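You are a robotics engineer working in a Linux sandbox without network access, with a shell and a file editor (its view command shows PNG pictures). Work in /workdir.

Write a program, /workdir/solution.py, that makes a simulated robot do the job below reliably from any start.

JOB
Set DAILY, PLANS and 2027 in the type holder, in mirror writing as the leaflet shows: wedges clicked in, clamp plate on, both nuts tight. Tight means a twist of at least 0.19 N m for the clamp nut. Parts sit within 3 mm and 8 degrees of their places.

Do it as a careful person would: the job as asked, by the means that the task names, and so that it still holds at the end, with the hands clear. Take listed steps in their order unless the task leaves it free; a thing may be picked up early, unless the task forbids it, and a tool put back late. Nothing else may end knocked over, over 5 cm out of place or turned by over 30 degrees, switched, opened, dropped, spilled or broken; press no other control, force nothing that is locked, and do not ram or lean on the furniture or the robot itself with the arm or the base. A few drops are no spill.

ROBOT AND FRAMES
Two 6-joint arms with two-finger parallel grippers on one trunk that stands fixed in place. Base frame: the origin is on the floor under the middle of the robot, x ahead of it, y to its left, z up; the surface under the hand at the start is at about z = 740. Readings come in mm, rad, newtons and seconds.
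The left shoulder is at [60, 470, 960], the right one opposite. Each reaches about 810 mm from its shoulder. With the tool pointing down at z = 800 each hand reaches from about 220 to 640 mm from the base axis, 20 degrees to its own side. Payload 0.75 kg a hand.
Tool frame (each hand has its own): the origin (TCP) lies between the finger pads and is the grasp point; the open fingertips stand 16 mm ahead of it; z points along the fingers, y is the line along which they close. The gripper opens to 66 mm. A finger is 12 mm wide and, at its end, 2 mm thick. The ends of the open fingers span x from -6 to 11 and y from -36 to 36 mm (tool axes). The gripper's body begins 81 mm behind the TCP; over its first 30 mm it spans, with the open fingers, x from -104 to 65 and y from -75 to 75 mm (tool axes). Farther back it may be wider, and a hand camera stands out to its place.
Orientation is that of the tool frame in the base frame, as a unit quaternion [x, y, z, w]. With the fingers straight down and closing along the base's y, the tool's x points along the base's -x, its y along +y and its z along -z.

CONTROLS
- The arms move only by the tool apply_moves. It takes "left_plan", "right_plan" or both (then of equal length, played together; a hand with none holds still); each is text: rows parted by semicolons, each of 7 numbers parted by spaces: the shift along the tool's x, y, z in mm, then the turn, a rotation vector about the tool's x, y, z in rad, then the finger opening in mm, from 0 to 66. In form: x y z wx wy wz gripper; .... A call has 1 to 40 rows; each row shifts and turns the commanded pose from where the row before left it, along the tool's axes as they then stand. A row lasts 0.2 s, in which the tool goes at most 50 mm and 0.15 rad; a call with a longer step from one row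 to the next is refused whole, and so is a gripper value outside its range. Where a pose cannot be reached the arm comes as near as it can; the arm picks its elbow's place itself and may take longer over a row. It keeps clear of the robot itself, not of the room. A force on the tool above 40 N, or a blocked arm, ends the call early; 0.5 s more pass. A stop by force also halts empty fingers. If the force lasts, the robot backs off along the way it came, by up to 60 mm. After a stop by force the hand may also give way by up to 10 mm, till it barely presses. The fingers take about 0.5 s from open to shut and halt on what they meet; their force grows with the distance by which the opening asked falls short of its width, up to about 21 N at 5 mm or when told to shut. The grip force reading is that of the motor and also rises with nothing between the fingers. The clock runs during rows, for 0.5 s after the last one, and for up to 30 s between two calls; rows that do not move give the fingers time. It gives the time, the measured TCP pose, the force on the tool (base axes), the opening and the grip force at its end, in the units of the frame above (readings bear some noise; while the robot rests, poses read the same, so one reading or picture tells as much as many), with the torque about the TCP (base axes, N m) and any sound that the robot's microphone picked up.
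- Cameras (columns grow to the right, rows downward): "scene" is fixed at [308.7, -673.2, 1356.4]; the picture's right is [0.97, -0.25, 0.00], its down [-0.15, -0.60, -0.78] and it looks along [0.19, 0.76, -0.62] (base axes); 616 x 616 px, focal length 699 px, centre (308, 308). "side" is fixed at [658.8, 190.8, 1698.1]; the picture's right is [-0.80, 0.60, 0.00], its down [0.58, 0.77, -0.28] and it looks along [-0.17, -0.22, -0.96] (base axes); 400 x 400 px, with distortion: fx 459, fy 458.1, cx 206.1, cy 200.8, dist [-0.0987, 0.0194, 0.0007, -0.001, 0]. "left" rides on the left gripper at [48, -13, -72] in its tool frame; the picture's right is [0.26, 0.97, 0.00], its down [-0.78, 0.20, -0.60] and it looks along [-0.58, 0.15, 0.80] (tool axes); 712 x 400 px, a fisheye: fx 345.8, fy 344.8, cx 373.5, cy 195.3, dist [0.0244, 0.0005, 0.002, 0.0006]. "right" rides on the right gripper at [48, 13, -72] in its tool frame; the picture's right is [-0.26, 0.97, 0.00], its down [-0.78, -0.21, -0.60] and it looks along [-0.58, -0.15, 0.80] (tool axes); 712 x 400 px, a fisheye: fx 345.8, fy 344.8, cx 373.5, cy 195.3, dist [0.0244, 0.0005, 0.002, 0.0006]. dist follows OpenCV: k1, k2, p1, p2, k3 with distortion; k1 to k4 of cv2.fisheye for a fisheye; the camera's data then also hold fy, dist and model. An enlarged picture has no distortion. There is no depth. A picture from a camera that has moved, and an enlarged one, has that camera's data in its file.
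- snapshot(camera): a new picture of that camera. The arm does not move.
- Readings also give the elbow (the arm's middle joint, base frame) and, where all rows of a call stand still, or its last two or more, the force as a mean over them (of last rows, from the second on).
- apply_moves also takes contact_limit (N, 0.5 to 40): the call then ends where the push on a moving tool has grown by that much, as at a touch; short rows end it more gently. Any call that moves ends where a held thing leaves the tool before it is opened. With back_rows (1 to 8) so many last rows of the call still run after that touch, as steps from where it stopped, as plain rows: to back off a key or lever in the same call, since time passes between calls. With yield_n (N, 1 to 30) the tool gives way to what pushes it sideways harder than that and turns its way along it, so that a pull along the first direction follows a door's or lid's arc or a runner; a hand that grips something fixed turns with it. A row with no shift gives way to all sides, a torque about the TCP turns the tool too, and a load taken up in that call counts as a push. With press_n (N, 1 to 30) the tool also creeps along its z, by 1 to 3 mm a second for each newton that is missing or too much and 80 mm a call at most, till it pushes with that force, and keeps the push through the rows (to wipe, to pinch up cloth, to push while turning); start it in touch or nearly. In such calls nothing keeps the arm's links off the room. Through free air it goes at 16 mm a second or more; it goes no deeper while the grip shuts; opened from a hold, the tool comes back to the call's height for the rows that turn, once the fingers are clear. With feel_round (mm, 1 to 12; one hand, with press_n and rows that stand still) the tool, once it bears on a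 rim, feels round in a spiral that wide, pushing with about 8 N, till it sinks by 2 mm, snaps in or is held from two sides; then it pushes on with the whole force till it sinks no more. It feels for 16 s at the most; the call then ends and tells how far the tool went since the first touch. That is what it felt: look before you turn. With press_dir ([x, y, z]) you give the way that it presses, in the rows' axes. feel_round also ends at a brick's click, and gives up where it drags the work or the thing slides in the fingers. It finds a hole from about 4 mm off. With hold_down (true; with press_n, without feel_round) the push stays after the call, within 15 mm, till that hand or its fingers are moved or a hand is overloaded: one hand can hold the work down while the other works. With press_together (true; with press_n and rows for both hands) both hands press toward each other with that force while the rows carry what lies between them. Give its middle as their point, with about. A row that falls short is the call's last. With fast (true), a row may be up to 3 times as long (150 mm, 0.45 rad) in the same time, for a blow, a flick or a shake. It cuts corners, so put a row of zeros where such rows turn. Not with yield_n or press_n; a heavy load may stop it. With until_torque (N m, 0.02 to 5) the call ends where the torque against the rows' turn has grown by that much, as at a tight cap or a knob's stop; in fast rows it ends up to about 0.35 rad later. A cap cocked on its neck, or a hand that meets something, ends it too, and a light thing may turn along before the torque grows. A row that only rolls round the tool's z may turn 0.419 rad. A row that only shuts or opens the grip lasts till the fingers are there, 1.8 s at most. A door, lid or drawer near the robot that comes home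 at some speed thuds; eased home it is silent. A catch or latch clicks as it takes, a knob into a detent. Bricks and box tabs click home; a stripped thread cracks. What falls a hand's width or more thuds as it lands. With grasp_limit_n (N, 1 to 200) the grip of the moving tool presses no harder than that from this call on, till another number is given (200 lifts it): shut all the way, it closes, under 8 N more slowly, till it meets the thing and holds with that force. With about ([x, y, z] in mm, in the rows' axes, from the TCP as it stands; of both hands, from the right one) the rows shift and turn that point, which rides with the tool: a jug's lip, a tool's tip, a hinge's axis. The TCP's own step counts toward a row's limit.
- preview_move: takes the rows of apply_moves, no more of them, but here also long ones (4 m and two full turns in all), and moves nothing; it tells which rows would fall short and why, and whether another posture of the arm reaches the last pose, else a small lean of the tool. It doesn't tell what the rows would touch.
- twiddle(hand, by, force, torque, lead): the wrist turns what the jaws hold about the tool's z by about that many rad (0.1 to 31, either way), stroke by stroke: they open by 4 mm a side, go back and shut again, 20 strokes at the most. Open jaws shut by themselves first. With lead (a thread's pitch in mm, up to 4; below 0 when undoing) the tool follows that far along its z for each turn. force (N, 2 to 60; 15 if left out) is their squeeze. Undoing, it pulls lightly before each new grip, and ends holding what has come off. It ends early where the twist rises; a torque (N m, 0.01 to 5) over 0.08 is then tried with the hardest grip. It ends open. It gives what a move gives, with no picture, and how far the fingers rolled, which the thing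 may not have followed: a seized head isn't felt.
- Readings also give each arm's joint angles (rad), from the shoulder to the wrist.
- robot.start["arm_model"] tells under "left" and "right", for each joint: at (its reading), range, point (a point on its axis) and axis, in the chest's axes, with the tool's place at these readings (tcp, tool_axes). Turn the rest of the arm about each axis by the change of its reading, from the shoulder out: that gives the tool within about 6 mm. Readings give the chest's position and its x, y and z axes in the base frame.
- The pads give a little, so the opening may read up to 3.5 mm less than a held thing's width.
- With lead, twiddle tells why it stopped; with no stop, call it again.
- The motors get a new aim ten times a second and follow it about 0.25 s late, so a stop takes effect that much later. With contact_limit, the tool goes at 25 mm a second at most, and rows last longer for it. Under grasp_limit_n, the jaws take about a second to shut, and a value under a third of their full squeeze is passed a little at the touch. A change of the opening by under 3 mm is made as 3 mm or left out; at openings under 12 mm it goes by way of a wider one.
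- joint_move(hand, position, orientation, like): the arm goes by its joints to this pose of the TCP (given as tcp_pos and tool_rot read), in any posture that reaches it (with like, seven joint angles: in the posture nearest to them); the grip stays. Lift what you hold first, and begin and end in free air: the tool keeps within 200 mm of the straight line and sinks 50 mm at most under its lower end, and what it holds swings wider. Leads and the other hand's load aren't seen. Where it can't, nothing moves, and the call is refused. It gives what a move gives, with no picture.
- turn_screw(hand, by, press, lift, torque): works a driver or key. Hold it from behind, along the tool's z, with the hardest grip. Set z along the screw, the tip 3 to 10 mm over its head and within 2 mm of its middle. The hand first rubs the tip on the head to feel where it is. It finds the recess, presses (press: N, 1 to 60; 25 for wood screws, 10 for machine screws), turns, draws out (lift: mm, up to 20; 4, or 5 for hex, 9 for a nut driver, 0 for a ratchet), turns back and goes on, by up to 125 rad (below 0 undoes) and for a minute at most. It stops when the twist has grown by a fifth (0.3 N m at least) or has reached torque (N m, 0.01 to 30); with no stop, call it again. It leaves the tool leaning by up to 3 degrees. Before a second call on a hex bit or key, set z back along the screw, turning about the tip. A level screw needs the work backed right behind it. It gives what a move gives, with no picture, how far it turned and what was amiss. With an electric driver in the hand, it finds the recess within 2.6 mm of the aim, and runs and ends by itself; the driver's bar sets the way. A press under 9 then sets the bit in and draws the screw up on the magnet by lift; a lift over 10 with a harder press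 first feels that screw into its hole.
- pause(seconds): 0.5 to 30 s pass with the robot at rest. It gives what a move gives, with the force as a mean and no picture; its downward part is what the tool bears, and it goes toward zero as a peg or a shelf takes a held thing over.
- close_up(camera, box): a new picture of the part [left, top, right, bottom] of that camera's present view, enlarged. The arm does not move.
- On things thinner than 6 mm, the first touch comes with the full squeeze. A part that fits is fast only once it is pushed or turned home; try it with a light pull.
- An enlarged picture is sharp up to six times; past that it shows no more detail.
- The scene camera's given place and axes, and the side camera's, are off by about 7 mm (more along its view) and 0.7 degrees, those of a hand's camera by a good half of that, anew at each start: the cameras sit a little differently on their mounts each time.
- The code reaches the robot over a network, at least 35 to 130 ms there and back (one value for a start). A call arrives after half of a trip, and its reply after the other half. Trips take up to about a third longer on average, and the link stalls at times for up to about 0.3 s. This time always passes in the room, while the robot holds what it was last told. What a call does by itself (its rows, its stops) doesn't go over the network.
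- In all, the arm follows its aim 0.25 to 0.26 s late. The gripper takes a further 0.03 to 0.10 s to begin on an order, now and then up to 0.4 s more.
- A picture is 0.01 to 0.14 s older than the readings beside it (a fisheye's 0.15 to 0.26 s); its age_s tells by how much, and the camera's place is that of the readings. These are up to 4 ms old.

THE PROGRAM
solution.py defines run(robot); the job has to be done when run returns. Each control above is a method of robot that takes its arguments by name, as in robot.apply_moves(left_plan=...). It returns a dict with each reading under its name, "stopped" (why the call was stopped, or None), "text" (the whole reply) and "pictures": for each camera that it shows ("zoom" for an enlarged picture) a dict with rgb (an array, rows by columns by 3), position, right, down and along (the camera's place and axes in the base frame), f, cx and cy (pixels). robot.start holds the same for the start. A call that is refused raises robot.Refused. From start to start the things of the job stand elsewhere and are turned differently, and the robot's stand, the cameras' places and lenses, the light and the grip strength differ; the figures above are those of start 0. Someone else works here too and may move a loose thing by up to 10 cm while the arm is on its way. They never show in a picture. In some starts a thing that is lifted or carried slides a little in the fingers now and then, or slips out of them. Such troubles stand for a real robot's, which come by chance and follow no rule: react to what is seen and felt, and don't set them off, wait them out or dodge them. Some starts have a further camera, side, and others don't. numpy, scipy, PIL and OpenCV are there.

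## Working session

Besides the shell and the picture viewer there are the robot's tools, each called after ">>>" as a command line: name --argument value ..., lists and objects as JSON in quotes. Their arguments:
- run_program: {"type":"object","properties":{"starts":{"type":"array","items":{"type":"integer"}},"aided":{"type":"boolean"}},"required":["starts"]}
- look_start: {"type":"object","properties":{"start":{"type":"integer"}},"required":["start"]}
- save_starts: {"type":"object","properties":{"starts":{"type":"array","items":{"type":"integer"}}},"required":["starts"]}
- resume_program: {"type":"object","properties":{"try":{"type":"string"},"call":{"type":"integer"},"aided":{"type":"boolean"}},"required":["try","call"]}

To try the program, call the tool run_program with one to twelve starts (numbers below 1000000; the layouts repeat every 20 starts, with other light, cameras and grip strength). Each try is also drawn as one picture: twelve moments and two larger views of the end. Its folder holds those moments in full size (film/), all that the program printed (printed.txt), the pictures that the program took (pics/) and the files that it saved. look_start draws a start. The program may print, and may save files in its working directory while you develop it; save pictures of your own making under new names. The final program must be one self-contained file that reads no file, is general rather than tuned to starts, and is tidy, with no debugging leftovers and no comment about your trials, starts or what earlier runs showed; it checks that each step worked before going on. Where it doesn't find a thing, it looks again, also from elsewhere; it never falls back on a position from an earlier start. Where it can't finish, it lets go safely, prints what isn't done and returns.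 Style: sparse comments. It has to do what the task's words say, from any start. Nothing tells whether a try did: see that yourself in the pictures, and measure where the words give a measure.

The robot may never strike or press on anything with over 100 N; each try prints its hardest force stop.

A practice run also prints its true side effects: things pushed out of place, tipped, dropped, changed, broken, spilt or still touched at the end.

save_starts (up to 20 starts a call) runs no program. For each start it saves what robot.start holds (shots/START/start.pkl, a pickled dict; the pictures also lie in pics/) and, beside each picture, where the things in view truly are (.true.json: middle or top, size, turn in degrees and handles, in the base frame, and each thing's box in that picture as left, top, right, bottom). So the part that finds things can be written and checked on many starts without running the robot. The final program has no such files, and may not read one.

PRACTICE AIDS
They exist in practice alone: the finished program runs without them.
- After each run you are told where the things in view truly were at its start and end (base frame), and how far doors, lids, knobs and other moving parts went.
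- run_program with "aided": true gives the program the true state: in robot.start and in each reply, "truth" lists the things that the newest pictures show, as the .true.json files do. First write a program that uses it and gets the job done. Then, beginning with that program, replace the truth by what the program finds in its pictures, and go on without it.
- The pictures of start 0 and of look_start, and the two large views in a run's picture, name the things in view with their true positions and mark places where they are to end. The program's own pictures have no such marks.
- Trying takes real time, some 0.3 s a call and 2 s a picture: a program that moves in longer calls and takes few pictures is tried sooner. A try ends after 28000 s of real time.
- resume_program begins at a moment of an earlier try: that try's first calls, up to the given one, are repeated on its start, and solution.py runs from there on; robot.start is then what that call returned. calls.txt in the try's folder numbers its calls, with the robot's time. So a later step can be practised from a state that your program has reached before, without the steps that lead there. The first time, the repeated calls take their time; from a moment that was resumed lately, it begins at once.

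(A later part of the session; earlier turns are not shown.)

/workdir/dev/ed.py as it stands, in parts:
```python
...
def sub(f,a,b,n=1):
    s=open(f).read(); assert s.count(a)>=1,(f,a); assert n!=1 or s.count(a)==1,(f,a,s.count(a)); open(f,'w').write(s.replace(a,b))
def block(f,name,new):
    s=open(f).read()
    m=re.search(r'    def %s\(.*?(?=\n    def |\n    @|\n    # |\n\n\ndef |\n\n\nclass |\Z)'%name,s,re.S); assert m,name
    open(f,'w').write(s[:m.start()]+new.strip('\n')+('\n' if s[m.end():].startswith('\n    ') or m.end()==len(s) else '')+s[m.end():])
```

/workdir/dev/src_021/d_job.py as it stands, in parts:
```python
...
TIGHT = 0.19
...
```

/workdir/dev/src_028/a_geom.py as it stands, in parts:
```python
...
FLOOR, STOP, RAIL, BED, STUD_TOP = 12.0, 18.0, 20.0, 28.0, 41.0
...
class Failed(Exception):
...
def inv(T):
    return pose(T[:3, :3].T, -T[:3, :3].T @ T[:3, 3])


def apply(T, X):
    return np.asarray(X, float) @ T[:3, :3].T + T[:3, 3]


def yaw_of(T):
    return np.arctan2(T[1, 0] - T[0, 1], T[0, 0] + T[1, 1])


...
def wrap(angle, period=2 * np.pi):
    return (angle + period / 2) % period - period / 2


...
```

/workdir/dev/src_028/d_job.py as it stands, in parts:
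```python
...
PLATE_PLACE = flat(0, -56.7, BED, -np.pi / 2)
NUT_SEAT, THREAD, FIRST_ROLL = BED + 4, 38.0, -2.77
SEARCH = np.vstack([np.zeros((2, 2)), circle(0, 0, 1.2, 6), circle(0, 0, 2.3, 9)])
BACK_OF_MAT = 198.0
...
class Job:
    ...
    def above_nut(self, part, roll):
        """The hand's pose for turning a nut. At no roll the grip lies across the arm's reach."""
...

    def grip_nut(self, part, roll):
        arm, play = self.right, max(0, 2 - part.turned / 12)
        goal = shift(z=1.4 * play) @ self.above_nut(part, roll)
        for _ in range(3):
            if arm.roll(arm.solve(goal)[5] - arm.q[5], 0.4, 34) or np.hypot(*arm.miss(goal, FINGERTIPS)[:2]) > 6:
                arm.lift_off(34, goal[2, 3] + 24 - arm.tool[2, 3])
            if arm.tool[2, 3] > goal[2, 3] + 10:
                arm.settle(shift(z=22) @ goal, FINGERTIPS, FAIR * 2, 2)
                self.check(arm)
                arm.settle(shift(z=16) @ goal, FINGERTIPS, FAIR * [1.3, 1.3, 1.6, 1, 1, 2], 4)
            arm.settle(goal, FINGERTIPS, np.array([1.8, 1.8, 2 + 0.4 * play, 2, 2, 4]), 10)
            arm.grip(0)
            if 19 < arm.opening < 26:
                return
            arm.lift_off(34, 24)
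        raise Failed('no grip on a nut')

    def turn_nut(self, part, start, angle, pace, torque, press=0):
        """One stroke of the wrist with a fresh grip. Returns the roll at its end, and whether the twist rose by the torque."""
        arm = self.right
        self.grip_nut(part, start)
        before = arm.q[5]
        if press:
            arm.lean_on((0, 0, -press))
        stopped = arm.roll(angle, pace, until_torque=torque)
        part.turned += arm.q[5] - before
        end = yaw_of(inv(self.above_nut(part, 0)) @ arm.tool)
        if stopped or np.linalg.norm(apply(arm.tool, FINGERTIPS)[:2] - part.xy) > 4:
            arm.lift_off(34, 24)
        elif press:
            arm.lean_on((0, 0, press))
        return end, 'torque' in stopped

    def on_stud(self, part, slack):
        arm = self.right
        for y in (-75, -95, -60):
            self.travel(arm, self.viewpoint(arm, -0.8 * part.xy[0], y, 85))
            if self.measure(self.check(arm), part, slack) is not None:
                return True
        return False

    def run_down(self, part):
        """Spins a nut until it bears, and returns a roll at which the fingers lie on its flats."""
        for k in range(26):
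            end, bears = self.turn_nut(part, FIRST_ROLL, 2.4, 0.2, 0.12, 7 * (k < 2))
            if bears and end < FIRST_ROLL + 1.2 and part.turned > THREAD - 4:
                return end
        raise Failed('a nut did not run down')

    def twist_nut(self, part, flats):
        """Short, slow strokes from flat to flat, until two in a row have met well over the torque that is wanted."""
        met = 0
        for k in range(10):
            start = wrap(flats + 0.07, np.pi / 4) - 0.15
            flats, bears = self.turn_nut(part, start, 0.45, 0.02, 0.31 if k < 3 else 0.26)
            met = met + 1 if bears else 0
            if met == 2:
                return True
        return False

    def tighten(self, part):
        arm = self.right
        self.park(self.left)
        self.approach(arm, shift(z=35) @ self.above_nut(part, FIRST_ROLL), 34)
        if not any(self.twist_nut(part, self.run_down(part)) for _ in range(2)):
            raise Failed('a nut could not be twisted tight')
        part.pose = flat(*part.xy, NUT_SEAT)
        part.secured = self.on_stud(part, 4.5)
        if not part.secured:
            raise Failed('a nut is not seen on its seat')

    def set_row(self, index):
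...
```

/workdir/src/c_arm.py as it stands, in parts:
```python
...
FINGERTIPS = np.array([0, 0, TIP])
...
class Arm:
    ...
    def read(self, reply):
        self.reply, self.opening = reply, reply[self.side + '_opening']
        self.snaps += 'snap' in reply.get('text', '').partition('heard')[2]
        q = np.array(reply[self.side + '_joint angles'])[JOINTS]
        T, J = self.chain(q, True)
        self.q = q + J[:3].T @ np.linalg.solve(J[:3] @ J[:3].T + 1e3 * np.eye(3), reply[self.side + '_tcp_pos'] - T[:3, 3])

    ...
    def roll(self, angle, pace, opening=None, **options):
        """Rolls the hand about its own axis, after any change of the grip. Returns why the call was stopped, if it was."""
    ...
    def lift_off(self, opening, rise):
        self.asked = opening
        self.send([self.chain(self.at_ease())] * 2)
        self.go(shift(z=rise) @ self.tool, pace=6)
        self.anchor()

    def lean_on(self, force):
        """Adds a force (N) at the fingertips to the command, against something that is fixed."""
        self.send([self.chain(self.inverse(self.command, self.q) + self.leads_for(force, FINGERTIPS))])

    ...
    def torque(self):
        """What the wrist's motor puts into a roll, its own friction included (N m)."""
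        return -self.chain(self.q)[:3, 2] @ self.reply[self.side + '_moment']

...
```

```bash
cd /workdir; cat dev/nut.sh; bash dev/nut.sh runs/029_start29 140 204 170; cat dev/k1.py; grep -n -i "trouble" runs/029_start0/log.txt runs/029_start0/printed.txt
```

```text
# nut.sh RUN from to : compact nut strokes
awk -v a=$2 -v b=$3 '$1>=a && $1<=b' runs/$1/log.txt | grep -E "roll|grip r 0|turn_nut|>>|PRINT|settled|reg r|lift|== (twist|run_down|tighten|start_nut|on_stud)" | sed -E 's/ +/ /g; s/\[ /[/g; s/>> apply_moves stopped in row ([0-9]+) \(right hand\): the (.{6}).*/STOP\1 \2/; s/^ ?([0-9]+) == turn_nut nut (-?[0-9.]+) .*/\n T\1 \2/; s/lead -?[0-9]+ //; s/grip r 0 ([0-9.]+) [0-9.]+/g\1/; s/^ ?[0-9]+ //; s/ tip / /; s/reg r True [0-9]+ [0-9.]+ d (\[[^]]*\]) \[[^ ]* [^ ]* ([^]]*)\]/R\1\2/; s/^roll -?[0-9.]+ q/q/; s/ (3[345])\.[0-9]0$//' | tr '\n' ' ' | sed 's/ T\([0-9]\)/\n\1/g' | cut -c1-${4:-260}; echo

exec(open('/workdir/dev/ld.py').read())
import re
for name in sys.argv[1:]:
    r=Run(name); print(name)
    lines=[l for l in open(r.dir+'/log.txt') if ' PIC ' in l and float(l.split(' t ')[1].split()[0])>38.3]
    strips=[]
    for l in lines:
        c=int(l.split()[0]); ST=STUDS[0] if re.search(r' -4\d t',l) else STUDS[1]; v=r.view(c)
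        v.covered[:]=0
        k=KINDS['nut']
        T,al=v.locate(k,flat(*ST,32),spread(3,3,4,0.001,0.001,0.001),8)
        # move camera so that nut sits at nominal place
        v.camera=shift(*(np.r_[ST,32]-T[:3,3]))@v.camera
        # yaw from dominant edge direction in plan view at plate height
        im,seen,X=v.plan('green',32,ST,30,10)
        g=cv2.GaussianBlur(im,(0,0),1.5); gx=ndi.sobel(g,0); gy=ndi.sobel(g,1)
        rr=np.linalg.norm(X[...,:2]-ST,axis=-1)
        u=v.pixels(X); ok=(u.min(-1)>3)&(u.max(-1)<708)
        lum,_,_=v.plan('light',32,ST,30,10)
        ok&=(rr>13)&(ndi.minimum_filter(lum,9)>22)
        gx=ndi.gaussian_filter(gx,2.5); gy=ndi.gaussian_filter(gy,2.5)
        ang=wrap(np.arctan2(gy,gx),np.pi/2); w=(gx*gx+gy*gy)*ok
        a=0
        for s in (0.08,0.04,0.03,0.03): a=(ang*w*np.exp(-.5*((ang-a)/s)**2)).sum()/(w*np.exp(-.5*((ang-a)/s)**2)).sum()
        cam=v.camera[:3,3]-np.r_[ST,0]; a0=np.arctan2(cam[1],cam[0])
        th=a0+np.linspace(-0.65,0.65,260); zs=np.linspace(42.5,39,36)
        P=np.stack([ST[0]+12.1*np.cos(th)[None]+0*zs[:,None],ST[1]+12.1*np.sin(th)[None]+0*zs[:,None],zs[:,None]+0*th[None]],-1)
        S=v.sample(v.picture['rgb'][...,0].astype(np.float32),v.pixels(P))
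        strips.append(np.repeat(np.clip(S/S[:3].mean()*200,0,255).astype(np.uint8)[...,None],3,2))
        best=None
        for i in range(12,30):
            s=S[i]-ndi.gaussian_filter1d(S[i],30); z=(s*np.hanning(260)*np.exp(-24j*th)).sum()
            if best is None or abs(z)>abs(best[0]): best=(z,i)
        ph=-np.angle(best[0])/24
        print(l.strip()[:28].ljust(28),'z%.1f yaw %4.0f rel %4.0f r%d'%(T[2,3],1e3*a,-1e3*wrap(ph-a,2*np.pi/24),best[1]))
    sheet(strips,5,'/tmp/m%s.png'%name[-1])
runs/029_start0/log.txt:303: 258 PRINT Trouble: nut is not where it was
runs/029_start0/printed.txt:1:Trouble: nut is not where it wasawk: fatal: cannot open file `runs/runs/029_start29/log.txt' for reading: No such file or directory
```

```bash
cd /workdir; awk '$1>=140 && $1<=204' runs/029_start29/log.txt | cut -c1-150; awk '$1>=252 && $1<=285' runs/029_start0/log.txt | grep -v "settled\|step" | cut -c1-150 | head -50
```

```text
 140   grip r 0 21.20 28.10 [-45.6 -71.0  35.4]
 141   roll 2.40 q -0.39 lead 4 tip [-44.3 -69.9  35.2] M 0.07 21.20
 141 == turn_nut nut -2.77 2.40 0.20 0.12 0
 142   roll -2.39 q -2.76 lead -18 tip [-45.1 -70.2  34.7] M -0.02 34.20
 143   grip r 0 21.20 28.10 [-44.8 -70.4  34.7]
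 144   roll 2.40 q -0.38 lead 5 tip [-44.8 -70.4  34.4] M 0.14 21.20
 144 == turn_nut nut -2.77 2.40 0.20 0.12 0
 145   roll -2.40 q -2.76 lead -19 tip [-44.3 -70.5  34.3] M -0.08 34.20
 146   grip r 0 21.20 28.20 [-44.7 -70.6  34.3]
 147   >> apply_moves stopped in row 3 (right hand): the torque grew by the amount asked; the commanded pose is now the measured one stopped in row 3 
 147   roll 2.40 q -2.39 lead -2 tip [-44.2 -70.5  34.2] M -0.26 21.20
 149    mv r 7 tip [-44.6 -70.2  56.4] err [-0.8  0.6 -1.8] dq [  0   4  -1   5  -1 -22]
 150   lift tip [-44.1 -69.6  56.7]
 150 LAD turned 38.58
 151   roll 2.34 q -0.09 lead 9 tip [-45.5 -70.6  56.8] M 0.02 34.20
 152   look r  [ 0.1 -0.4  0.1]
 152   reg r True 252 0.77 d [ 0.1 -1.2  0.6] [-0.3 -0.1  0.3]
 153    mv r 3 tip [-45.3 -71.4  52.2] err [-0.9 -1.3  0.1] dq [ 0  1 -1 -2  9  1]
 154    mv r 3 tip [-43.1 -68.8  38.2] err [1.2 1.4 2.1] dq [ 0 -6  3  0 -9  1]
 155    mv r 3 tip [-43.6 -69.0  37.4] err [0.8 1.2 1.3] dq [ 0 -3  1  0 -5  0]
 156   grip r 0 21.60 28.40 [-43.5 -69.2  37.3]
 161 LAD -44 q-0.07 z36.7 | 0.00 M-0.12 L1 g21.6 | 0.08 M0.31 L12 g21.6 | 0.16 M0.36 L16 g21.6 | 0.26 M0.31 L12 g22.3 | 0.35 M0.23 L14 g22.7
 163    mv r 6 tip [-43.8 -70.6  60.9] err [-0.6  0.2  0.4] dq [-1  2 -6  5  8 -1]
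 164   lift tip [-42.8 -69.8  61.0]
 165   roll -0.36 q -0.07 lead -13 tip [-43.5 -70.9  61.1] M -0.05 33.50
 166   look r  [ 0.4 -0.6  0.1]
 166   reg r True 230 0.80 d [1.2 0.2 0.0] [ 0.4 -0.3 -1.0]
 167    mv r 3 tip [-44.2 -71.0  50.1] err [-0.3 -0.5 -2.1] dq [ 0  3  1 -1 -1  2]
 168    mv r 3 tip [-42.5 -69.2  37.7] err [1.4 1.4 1.6] dq [ 0 -3  0  0 -7  0]
 169   grip r 0 22.00 28.20 [-42.5 -69.1  37.2]
 175 LAD -44 q-0.09 z36.5 | -0.00 M-0.10 L-2 g22.0 | 0.08 M0.02 L5 g21.6 | 0.16 M0.32 L13 g21.6 | 0.25 M0.32 L14 g22.0 | 0.34 M0.27 L15 g22.3 | 0.43 M
 177    mv r 6 tip [-43.2 -72.4  60.8] err [-0.5 -0.5  1.0] dq [ 0 -7 10  0 -5  0]
 178   lift tip [-43.8 -73.5  61.2]
 179   roll -0.44 q -0.09 lead -11 tip [-43.5 -73.5  61.2] M -0.05 33.80
 180   look r  [ 0.2 -0.5 -0.0]
 180   reg r True 250 0.87 d [ 0.7  0.3 -0.1] [ 0.0  0.0 -0.3]
 181    mv r 3 tip [-44.6 -72.0  50.5] err [-0.8 -1.4 -1.8] dq [ 1  4 -2 -3  7  5]
 182    mv r 3 tip [-44.2 -71.7  34.3] err [-0.6 -0.8 -1.9] dq [0 3 0 0 2 0]
 183   grip r 0 22.00 27.80 [-44.4 -71.7  34.2]
 189 LAD -44 q-0.10 z34.1 | -0.00 M-0.07 L-4 g22.0 | 0.08 M0.14 L5 g21.2 | 0.17 M0.17 L8 g21.2 | 0.26 M0.15 L11 g21.2 | 0.35 M0.19 L8 g21.2 | 0.44 M0.
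 191    mv r 7 tip [-43.5 -72.9  57.6] err [-0.0 -0.6 -0.8] dq [ -1   7 -11   0  12  -2]
 192   lift tip [-42.7 -72.3  56.9]
 193   roll -0.82 q -0.48 lead -10 tip [-44.2 -73.9  56.6] M -0.03 34.20
 194    mv r 3 tip [-42.7 -69.1  61.9] err [1.3 1.7 3.6] dq [ 0 -8  3  2 -8  2]
 195   look r  [ 0.3 -0.5  0.7]
 195   reg r True 410 0.83 d [-1.5 -2.0 -3.1] [-0.8  0.2  0.6]
 196    mv r 7 tip [-45.6 -71.0  51.3] err [-1.3 -0.6 -0.7] dq [1 1 1 1 5 0]
 197    mv r 3 tip [-44.2 -69.5  37.6] err [0.5 0.5 1.5] dq [ 0 -6  6  0 -7  0]
 198   grip r 0 21.20 28.50 [-44.9 -69.2  37.1]
 202 LAD -44 q-0.48 z36.6 | 0.00 M-0.03 L-0 g21.2 | 0.08 M0.36 L13 g21.6 | 0.16 M0.39 L16 g22.0 | 0.25 M0.33 L17 g22.7
 204    mv r 6 tip [-46.0 -72.4  59.0] err [-1.5 -1.7 -1.5] dq [ 1  1  4 -2  5 -1]
 253 LAD -44 q-0.06 z36.9 | 0.00 M-0.04 L1 g22.1 | 0.09 M0.02 L5 g21.6 | 0.17 M0.29 L10 g21.6 | 0.26 M0.25 L9 g22.1 | 0.35 M0.27 L13 g22.6
 255    mv r 6 tip [-42.5 -69.7  61.9] err [0.3 0.5 0.6] dq [ 0  0 -1  0  0  1]
 256   lift tip [-42.0 -69.3  62.2]
 256 == start_nut (44.0, -70.7)
 256 == pick right nut
 257    mv r 31 tip [ 157.0 -169.4   47.6] err [-0.8 -1.0 -2.4] dq [ 0  4 -1 -3  4  6]
 258   look r  [-0.1 -0.2 -0.4]
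 258   fit nut [ 160.6 -153.7    0.2] [-0.0 -0.0  0.0] moved [-0.3  0.3  0.2] 0.20
 258   fit nut [ 161.6 -156.4    7.1] [ 0.0 -0.0  0.0] moved [-0.6 -0.3  0.1] 0.19
 258   fit nut [ 160.0 -153.6   -7.0] [ 0.0 -0.0  0.0] moved [-0.2 -0.3  0.0] 0.21
 258 PRINT Trouble: nut is not where it was
 259 == recover
 260    mv r 5 tip [ 159.1 -166.7   85.0] err [2.2 1.6 7.6] dq [  1 -11  -1  -1  -6   1]
 262 == take_stock
 262 == take_bearings left
 263    mv r 15 tip [ -70.8 -288.7  139.9] err [-0.8  1.3 -0.1] dq [ 4  3 -5 -5  6  5]
 265    mv l 15 tip [ -0.0  14.8 111.4] err [-0.0 -0.2  1.4] dq [ 1 -3  1 -3 -1  0]
 266   look l  
 266   reg l True 529 0.73 d [0.0 1.1 1.2] [ 0.1 -0.6  0.5]
 266 == survey left ((-12, 190), (-12, 285), (115, 215))
 267    mv l 11 tip [-13.3 190.8 149.4] err [-1.3  0.8 -0.6] dq [-1  0  2 -1  5  0]
 268   look l [173, 0, 573, 400] 
 268   det P [-46.0 325.0   0.8] 0 0.97; 2 [-45.1 208.4   0.8] 0 0.98; L [-45.4 266.2   1.6] -0 0.96; S [-44.6 150.5   0.1] 0 0.99; K [ 19.2 325.1   0
 269    mv l 7 tip [-10.5 283.7 149.2] err [ 1.5 -1.3 -0.8] dq [ 3  7 -9 -2  2  3]
 270   look l [173, 0, 573, 400] 
 270   det L [-44.8 265.9   1.3] 0 0.99; P [-45.3 323.7   0.6] 0 0.97; S [-44.2 150.3  -0.3] 1 0.99; 2 [-44.6 208.0   0.1] 0 0.99; A [ 19.8 266.2   0.
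 271    mv l 11 tip [115.8 214.6 151.8] err [ 0.8 -0.4  1.8] dq [ 1 -2 -2 -3 -2  0]
 272   look l [173, 0, 573, 400] 
 272   det K [ 18.8 324.7   0.5] 0 0.97; A [ 21.0 149.9   0.2] 1 0.99
 272 == take_bearings right
 273    mv l 14 tip [-70.6 289.4 140.9] err [-0.6 -0.6  0.9] dq [ 1 -4  3  3 -1  1]
 275    mv r 15 tip [ -1.9 -15.4 108.7] err [-1.9 -0.4 -1.3] dq [ 3 -4 10 -5 -5  0]
 276   look r  
 276   reg r True 540 0.73 d [1.6 0.3 0.1] [ 0.3 -0.1  0.6]
 276 == survey right ((-12, 190), (-12, 285), (115, 215))
 277    mv r 11 tip [ -13.1 -190.3  150.7] err [-1.1 -0.3  0.7] dq [-2 -2  2  4  5 -3]
 278   look r [173, 0, 573, 400] [-0.5 -0.0 -0.4]
 278   det L [ -36.2 -152.9    0.7] 0 0.99; D [ -35.3 -325.3   -1.0] 0 0.98; 0 [ -35.7 -267.6   -0.6] 0 0.99; Y [ -35.9 -210.1    0.0] 0 0.99; E [  27
 278   det wedge [  96.8 -152.2    2.1] 0 0.99
 279    mv r 7 tip [ -12.4 -283.1  150.0] err [-0.4  1.9  0.0] dq [ 3  1  0  6 -1  0]
 280   look r [173, 0, 573, 400] [-0.6  0.0 -0.3]
 280   det L [ -33.2 -156.0    0.2] 0 0.99; D [ -32.3 -327.4   -1.5] 0 0.98; 0 [ -32.7 -269.8   -1.2] 0 0.99; Y [ -32.9 -212.8   -0.2] 0 0.99; 7 [  31
 280   det wedge [ 100.2 -212.1    1.1] 1 0.99
 281    mv r 10 tip [ 114.6 -216.2  148.8] err [-0.4 -1.2 -1.2] dq [-1 -2  6 -1 -3 -4]
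 282   look r [173, 0, 573, 400] 
 282   det E [  30.1 -150.0   -0.3] 0 0.98; I [  31.1 -321.6    0.2] 0 1.00; 7 [  30.8 -264.4    0.5] -0 0.99
 282   det wedge [ 100.3 -207.3    4.3] 0 0.99; wedge [  99.8 -150.4    2.4] 0 0.99; wedge [ 100.6 -263.5    3.7] 0 0.99
 282   det nut [ 160.3 -223.0    1.1] 0 0.99
 282 == on_stud nut 9
 283    mv r 10 tip [ 37.2 -73.9  84.9] err [ 2.0  1.1 -0.1] dq [ -1  10 -19  -3  10   6]
```

```bash
cd /workdir; cp -r src dev/src_029; cat dev/ed.py; cat dev/tail.py | head -120; cat dev/build.py; cat dev/quiet.txt
```

```text
import re
G,V,A,J='src/a_geom.py','src/b_vision.py','src/c_arm.py','src/d_job.py'
def sub(f,a,b,n=1):
    s=open(f).read(); assert s.count(a)>=1,(f,a); assert n!=1 or s.count(a)==1,(f,a,s.count(a)); open(f,'w').write(s.replace(a,b))
def block(f,name,new):
    s=open(f).read()
    m=re.search(r'    def %s\(.*?(?=\n    def |\n    @|\n    # |\n\n\ndef |\n\n\nclass |\Z)'%name,s,re.S); assert m,name
    open(f,'w').write(s[:m.start()]+new.strip('\n')+('\n' if s[m.end():].startswith('\n    ') or m.end()==len(s) else '')+s[m.end():])


# ---- dev hooks ----
import pickle, time, traceback, base64, zlib, io
np.set_printoptions(precision=1, suppress=True, linewidth=200, floatmode='fixed')
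REAL = []
LOG, TEXT, COUNT, JOB, CHECK = [], [], [0], [None], {}
def say(*a):
    TEXT.append('%4d ' % COUNT[0] + ' '.join(('%.2f' % v if isinstance(v, float) else str(v)) for v in a))
def fmt(T):
    return '%s %s' % (T[:3, 3], np.degrees(rotv(T[:3, :3])))
class Proxy:
    def __init__(s, r): s.r, s.start, s.Refused = r, r.start, r.Refused
    def __getattr__(s, name):
        f = getattr(s.r, name)
        def call(**k):
            t=time.time(); o = f(**k); COUNT[0] += 1; REAL.append((COUNT[0], name, round(time.time()-t,1), o.get('t')))
            LOG.append(('call', COUNT[0], name, k, {a: b for a, b in o.items() if a != 'pictures'}))
            extra = [l for l in o.get('text', '').split('\n') if l and not l.startswith(('t:', 'left_', 'right_', 'chest', 'left joints', 'right joints', 'stops so far'))]
            if o.get('stopped') or (extra and name not in ('snapshot', 'close_up')): say('  >>', name, o.get('stopped'), '|'.join(extra)[:400])
            return o
        return call
def hook(cls, name, before=None, after=None):
    f = getattr(cls, name, None)
    if f is None: return
    def g(s, *a, **k):
        m = before(s, *a, **k) if before else None
        o = f(s, *a, **k)
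        if after: after(s, m, o, *a, **k)
        return o
    setattr(cls, name, g)
def _fb(s, path, still=0, push=None): return s.q.copy(), s.rising.copy(), s.falling.copy()
def _fa(s, m, o, path, still=0, push=None):
    free = push is None
    LOG.append(('follow', COUNT[0], s.side, dict(q0=m[0], rising=m[1], falling=m[2], path=np.array(path), q=s.q.copy(), qc=s.inverse(s.command, s.q), way=s.way.copy(), free=free, asked=s.asked, opening=s.opening)))
    T = s.tool; G = s.tool_at(path[-1])
    say('   mv', s.side[0], len(path), 'tip', apply(T, FINGERTIPS), 'err', apply(T, FINGERTIPS) - apply(G, FINGERTIPS), 'dq', np.round((s.q - path[-1]) * 1e3).astype(int), *(() if free else ('C', s.reply[s.side + '_contact_force'], 'part', (T @ s.held)[:3, 3] if s.part else '')))
hook(Arm, 'follow', _fb, _fa)
def _la(s, m, o, box=None):
    if not hasattr(s, 'm0'): s.m0 = inv(s.chain(s.q)) @ stated_pose(o.picture)
    dd = stated_pose(o.picture)[:3, 3] - (s.chain(s.q) @ s.m0)[:3, 3]
    say('  look', s.side[0], box or '', dd if np.abs(dd).max() > 0.35 else '')
    LOG.append(('look', COUNT[0], s.side, dict(camera=o.camera.copy(), mount=s.mount.copy(), q=s.q.copy(), state=s.state.copy(), cov=s.cov.copy(), opening=s.opening, box=box)))
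hook(Arm, 'look', None, _la)
FITS = []
hook(View, 'fit', None, lambda s, m, o, edges, *a, **k: FITS.append(o) if edges[0] is HOLDER else None)
def _ra(s, m, o, view, *a, **k):
    T = s.tool; b = max(FITS, key=lambda f: f[2]) if FITS else (0, 0, 0, 0.0); FITS.clear()
    LOG.append(('reg', COUNT[0], s.side, dict(camera=view.camera.copy(), covered=cv2.imencode('.png', view.covered)[1], ok=o, fit=b, q=s.q.copy(), before=m, after=T, mount=s.mount.copy())))
    say('  reg', s.side[0], o, b[2], float(b[3]), 'd', apply(T, FINGERTIPS) - apply(m, FINGERTIPS), np.degrees(rotv(T[:3, :3] @ m[:3, :3].T)))
hook(Arm, 'register', lambda s, *a, **k: s.tool, _ra)
hook(Arm, 'calibrate', None, lambda s, m, o, v: say('  cal', s.side, o, s.mount[:3, 3]))
hook(Arm, 'grip', None, lambda s, m, o, g, *a, **k: say('  grip', s.side[0], g, s.opening, s.reply[s.side + '_gripper_force'], apply(s.tool, FINGERTIPS)))
hook(Arm, 'roll', None, lambda s, m, o, a, *b, **k: say('  roll', float(a), 'q %.2f lead %.0f' % (s.q[5], 1e3 * (s.inverse(s.command, s.q) - s.q)[5]), 'tip', apply(s.tool, FINGERTIPS), 'M %.2f' % s.reply[s.side + '_moment'][2], s.opening))
hook(Arm, 'lift_off', None, lambda s, m, o, *a: say('  lift tip', apply(s.tool, FINGERTIPS)))
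hook(Arm, 'settle', None, lambda s, m, o, *a, **k: say('   settled', float(o)) if o > 1 else None)
DEPTH = [0]
def _db(s, *a, **k): DEPTH[0] += 1
def _da(s, m, o, *a, **k):
    DEPTH[0] -= 1
    if o: say('  det', '; '.join('%s %s %.0f %.2f' % (f[0].name, f[1][:3, 3], np.degrees(yaw_of(f[1])), f[2]) for f in o))
hook(View, 'detect', _db, _da)
hook(View, 'refine', None, lambda s, m, o, kind, T, *a, **k: None if DEPTH[0] else say('  fit', kind.name, fmt(o[0]), 'moved', o[0][:3, 3] - T[:3, 3], float(o[1])))
def dump(job):
    def plain(o):
        if isinstance(o, Kind): return ('@kind', o.name)
        if isinstance(o, Part): return ('@part', next(i for i, p in enumerate(allparts) if p is o))
        if isinstance(o, Edges): return ('@edges', vars(o))
        if isinstance(o, Arm): return ('@arm', o.side)
        if isinstance(o, list): return [plain(v) for v in o]
        if isinstance(o, tuple): return tuple(plain(v) for v in o)
        if isinstance(o, dict): return {k: plain(v) for k, v in o.items()}
        return o
    allparts = list(job.parts)
    skip = ('robot', 'reply', 'left', 'right')
    d = lambda o: {k: plain(v) for k, v in vars(o).items() if k not in skip}
    return pickle.dumps(dict(job=d(job), parts=[d(p) for p in allparts], left=d(job.left), right=d(job.right)))
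def load(blob, robot):
    S = pickle.loads(blob); job = Job.__new__(Job); job.robot = robot
    parts = [Part.__new__(Part) for _ in S['parts']]; job.left, job.right = Arm.__new__(Arm), Arm.__new__(Arm)
    def rich(o):
        if isinstance(o, tuple) and len(o) == 2 and isinstance(o[0], str) and o[0][:1] == '@':
            if o[0] == '@edges':
                e = Edges.__new__(Edges); vars(e).update(o[1]); return e
            return KINDS[o[1]] if o[0] == '@kind' else parts[o[1]] if o[0] == '@part' else getattr(job, o[1])
        if isinstance(o, list): return [rich(v) for v in o]
        if isinstance(o, tuple): return tuple(rich(v) for v in o)
        if isinstance(o, dict): return {k: rich(v) for k, v in o.items()}
        return o
    for o, d in [(job, S['job']), (job.left, S['left']), (job.right, S['right'])] + list(zip(parts, S['parts'])): vars(o).update(rich(d))
    for p in parts: vars(p).setdefault('landmark', None); vars(p).setdefault('secured', False); vars(p).setdefault('turned', 0.0)
    for a in (job.left, job.right): vars(a).setdefault('part', None); vars(a).setdefault('snaps', 0); vars(a).setdefault('calibrated', True); a.robot = robot; a.read(robot.start)
    return job
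def mark(name):
    def before(s, *a, **k):
        JOB[0] = s
        say('==', name, *[getattr(v, 'side', getattr(getattr(v, 'kind', v), 'name', v)) for v in a if not isinstance(v, np.ndarray)])
        try: CHECK[COUNT[0]] = dump(s)
        except Exception as e: say('nodump', e)
    return before
for _n, _f in list(vars(Job).items()):
    if callable(_f) and _n[0] != '_' and _n not in QUIET: hook(Job, _n, mark(_n))
def _rb(s):
    if s.parts:
        for cam, box in (('scene', [150, 130, 616, 596]),):
            s.robot.close_up(camera=cam, box=box)
        for a in (s.left, s.right):
            if a.part: a.look()
hook(Job, 'recover', _rb)
_run = run
def print(*a, _p=print): say('PRINT', *a); _p(*a)
def run(robot):
    P = Proxy(robot); t0 = time.time()
    try:
        if RESUME:
            COUNT[0] = RESUME[0]
            JOB[0] = load(zlib.decompress(base64.b64decode(RESUME[1])), P); experiment(JOB[0])
        elif 'experiment' in globals(): experiment(Job(P))
        else: _run(P)
    except Exception:
"""build.py [--final] [--exp file] [--resume RUN CALL]"""
import sys,glob,pickle,zlib,base64
a=sys.argv
s='\n\n'.join(open(f).read() for f in sorted(glob.glob('/workdir/src/*.py')))
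if '--final' not in a:
    r=None
    if '--resume' in a:
        i=a.index('--resume'); c=int(a[i+2]); C=pickle.load(open(f'/workdir/runs/{a[i+1]}/log.pkl','rb'))['check']
        r=(c,base64.b64encode(zlib.compress(C[c])).decode())
    s+='\nRESUME=%r\nQUIET=%r\n'%(r,open('/workdir/dev/quiet.txt').read().split())
    if '--exp' in a: s+=open(a[a.index('--exp')+1]).read()
    elif r: s+='def experiment(job): job.work(False)\n'
    s+=open('/workdir/dev/tail.py').read()
open('/workdir/solution.py','w').write(s); compile(s,'solution.py','exec')
cover outlines other viewpoint travel look note slot park check work register measure place_of set_row clearance opening_for free_place missing proceed fetch placed approach
free_hands wedge_row above_nut grip_nut
```

```bash
cd /workdir; cat > /tmp/p.py <<'EOF'
exec(open('dev/ed.py').read())
s=open(J).read()
a=s.index('    def turn_nut('); b=s.index('    def on_stud(')
s=s[:a]+s[b:]
open(J,'w').write(s)
block(J,'run_down','''
    def run_down(self, part):
        """Spins a nut stroke by stroke until it bears, and returns a roll at which the fingers lie on its flats."""
        arm = self.right
        for k in range(26):
            self.grip_nut(part, FIRST_ROLL)
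            before, press = arm.q[5], 7 * (k < 2)
            if press:
                arm.lean_on((0, 0, -press))
            stopped = arm.roll(2.4, 0.2, until_torque=0.12)
            part.turned += arm.q[5] - before
            end = self.roll_over(part)
            if stopped or np.linalg.norm(apply(arm.tool, FINGERTIPS)[:2] - part.xy) > 4:
                arm.lift_off(34, 24)
            elif press:
                arm.lean_on((0, 0, press))
            if 'torque' in stopped and end < FIRST_ROLL + 1.2 and part.turned > THREAD - 4:
                return end
        raise Failed('a nut did not run down')
''')
block(J,'twist_nut','''
    def twist_nut(self, part, flats):
        """Twists in small steps until, in two strokes running, the nut has stood up to more than the wanted torque.
        A stroke ends at a high torque, or where the fingers ride up from the nut's flats."""
        arm, firm = self.right, 0
        for k in range(10):
            self.grip_nut(part, wrap(flats + 0.08, np.pi / 4) - 0.15)
            twists, openings = [], [arm.opening]
            while len(twists) < 6:
                stopped = arm.roll(0.079, 0.02)
                twists.append(arm.torque - ROLL_FRICTION)
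                openings.append(arm.opening)
                riding = arm.opening > min(openings) + 0.6
                if stopped or riding or max(twists) > 1.8 * TIGHT:
                    break
            flats = self.roll_over(part) - 0.05 - 0.17 * (arm.opening - NUT_FLATS)
            arm.lift_off(34, 24)
            firm = firm + 1 if max(twists) > TIGHT * (1.8 if not riding else 1.2 if k < 4 else 1) else 0
            if firm == 2:
                return True
        return False
''')
sub(J,'''    def grip_nut(self, part, roll):''','''    def roll_over(self, part):
        return yaw_of(inv(self.above_nut(part, 0)) @ self.right.tool)

    def grip_nut(self, part, roll):''')
sub(J,"NUT_SEAT, THREAD, FIRST_ROLL = BED + 4, 38.0, -2.77\n","NUT_SEAT, NUT_FLATS, THREAD, FIRST_ROLL = BED + 4, 21.3, 38.0, -2.77\nTIGHT, ROLL_FRICTION = 0.19, 0.07\n")
EOF
python3 /tmp/p.py; echo " roll_over" >> dev/quiet.txt; python3 dev/build.py; sed -n '/def above_nut/,/def set_row/p' src/d_job.py
```

```text
    def above_nut(self, part, roll):
        """The hand's pose for turning a nut. At no roll the grip lies across the arm's reach."""
        arm = self.right
        x, y = (apply(flat(*arm.state[6:10]), part.pose[:3, 3]) - arm.points[0])[:2]
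        for lean in range(15):
            R = leaning(np.degrees(np.arctan2(y, x) - arm.state[9]), lean) @ rotm([0, 0, np.pi])
            T = tips_at([*part.xy, NUT_SEAT + 4 + lean / 7], R)
            if arm.room(T) > 0.5:
                break
        return T @ flat(0, 0, 0, roll)

    def roll_over(self, part):
        return yaw_of(inv(self.above_nut(part, 0)) @ self.right.tool)

    def grip_nut(self, part, roll):
        arm, play = self.right, max(0, 2 - part.turned / 12)
        goal = shift(z=1.4 * play) @ self.above_nut(part, roll)
        for _ in range(3):
            if arm.roll(arm.solve(goal)[5] - arm.q[5], 0.4, 34) or np.hypot(*arm.miss(goal, FINGERTIPS)[:2]) > 6:
                arm.lift_off(34, goal[2, 3] + 24 - arm.tool[2, 3])
            if arm.tool[2, 3] > goal[2, 3] + 10:
                arm.settle(shift(z=22) @ goal, FINGERTIPS, FAIR * 2, 2)
                self.check(arm)
                arm.settle(shift(z=16) @ goal, FINGERTIPS, FAIR * [1.3, 1.3, 1.6, 1, 1, 2], 4)
            arm.settle(goal, FINGERTIPS, np.array([1.8, 1.8, 2 + 0.4 * play, 2, 2, 4]), 10)
            arm.grip(0)
            if 19 < arm.opening < 26:
                return
            arm.lift_off(34, 24)
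        raise Failed('no grip on a nut')

    def on_stud(self, part, slack):
        arm = self.right
        for y in (-75, -95, -60):
            self.travel(arm, self.viewpoint(arm, -0.8 * part.xy[0], y, 85))
            if self.measure(self.check(arm), part, slack) is not None:
                return True
        return False

    def run_down(self, part):
        """Spins a nut stroke by stroke until it bears, and returns a roll at which the fingers lie on its flats."""
        arm = self.right
        for k in range(26):
            self.grip_nut(part, FIRST_ROLL)
            before, press = arm.q[5], 7 * (k < 2)
            if press:
                arm.lean_on((0, 0, -press))
            stopped = arm.roll(2.4, 0.2, until_torque=0.12)
            part.turned += arm.q[5] - before
            end = self.roll_over(part)
            if stopped or np.linalg.norm(apply(arm.tool, FINGERTIPS)[:2] - part.xy) > 4:
                arm.lift_off(34, 24)
            elif press:
                arm.lean_on((0, 0, press))
            if 'torque' in stopped and end < FIRST_ROLL + 1.2 and part.turned > THREAD - 4:
                return end
        raise Failed('a nut did not run down')

    def twist_nut(self, part, flats):
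        """Twists in small steps until, in two strokes running, the nut has stood up to more than the wanted torque.
        A stroke ends at a high torque, or where the fingers ride up from the nut's flats."""
        arm, firm = self.right, 0
        for k in range(10):
            self.grip_nut(part, wrap(flats + 0.08, np.pi / 4) - 0.15)
            twists, openings = [], [arm.opening]
            while len(twists) < 6:
                stopped = arm.roll(0.079, 0.02)
                twists.append(arm.torque - ROLL_FRICTION)
                openings.append(arm.opening)
                riding = arm.opening > min(openings) + 0.6
                if stopped or riding or max(twists) > 1.8 * TIGHT:
                    break
            flats = self.roll_over(part) - 0.05 - 0.17 * (arm.opening - NUT_FLATS)
            arm.lift_off(34, 24)
            firm = firm + 1 if max(twists) > TIGHT * (1.8 if not riding else 1.2 if k < 4 else 1) else 0
            if firm == 2:
                return True
        return False

    def tighten(self, part):
        arm = self.right
        self.park(self.left)
        self.approach(arm, shift(z=35) @ self.above_nut(part, FIRST_ROLL), 34)
        if not any(self.twist_nut(part, self.run_down(part)) for _ in range(2)):
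            raise Failed('a nut could not be twisted tight')
        part.pose = flat(*part.xy, NUT_SEAT)
        part.secured = self.on_stud(part, 4.5)
        if not part.secured:
            raise Failed('a nut is not seen on its seat')

    def set_row(self, index):
```

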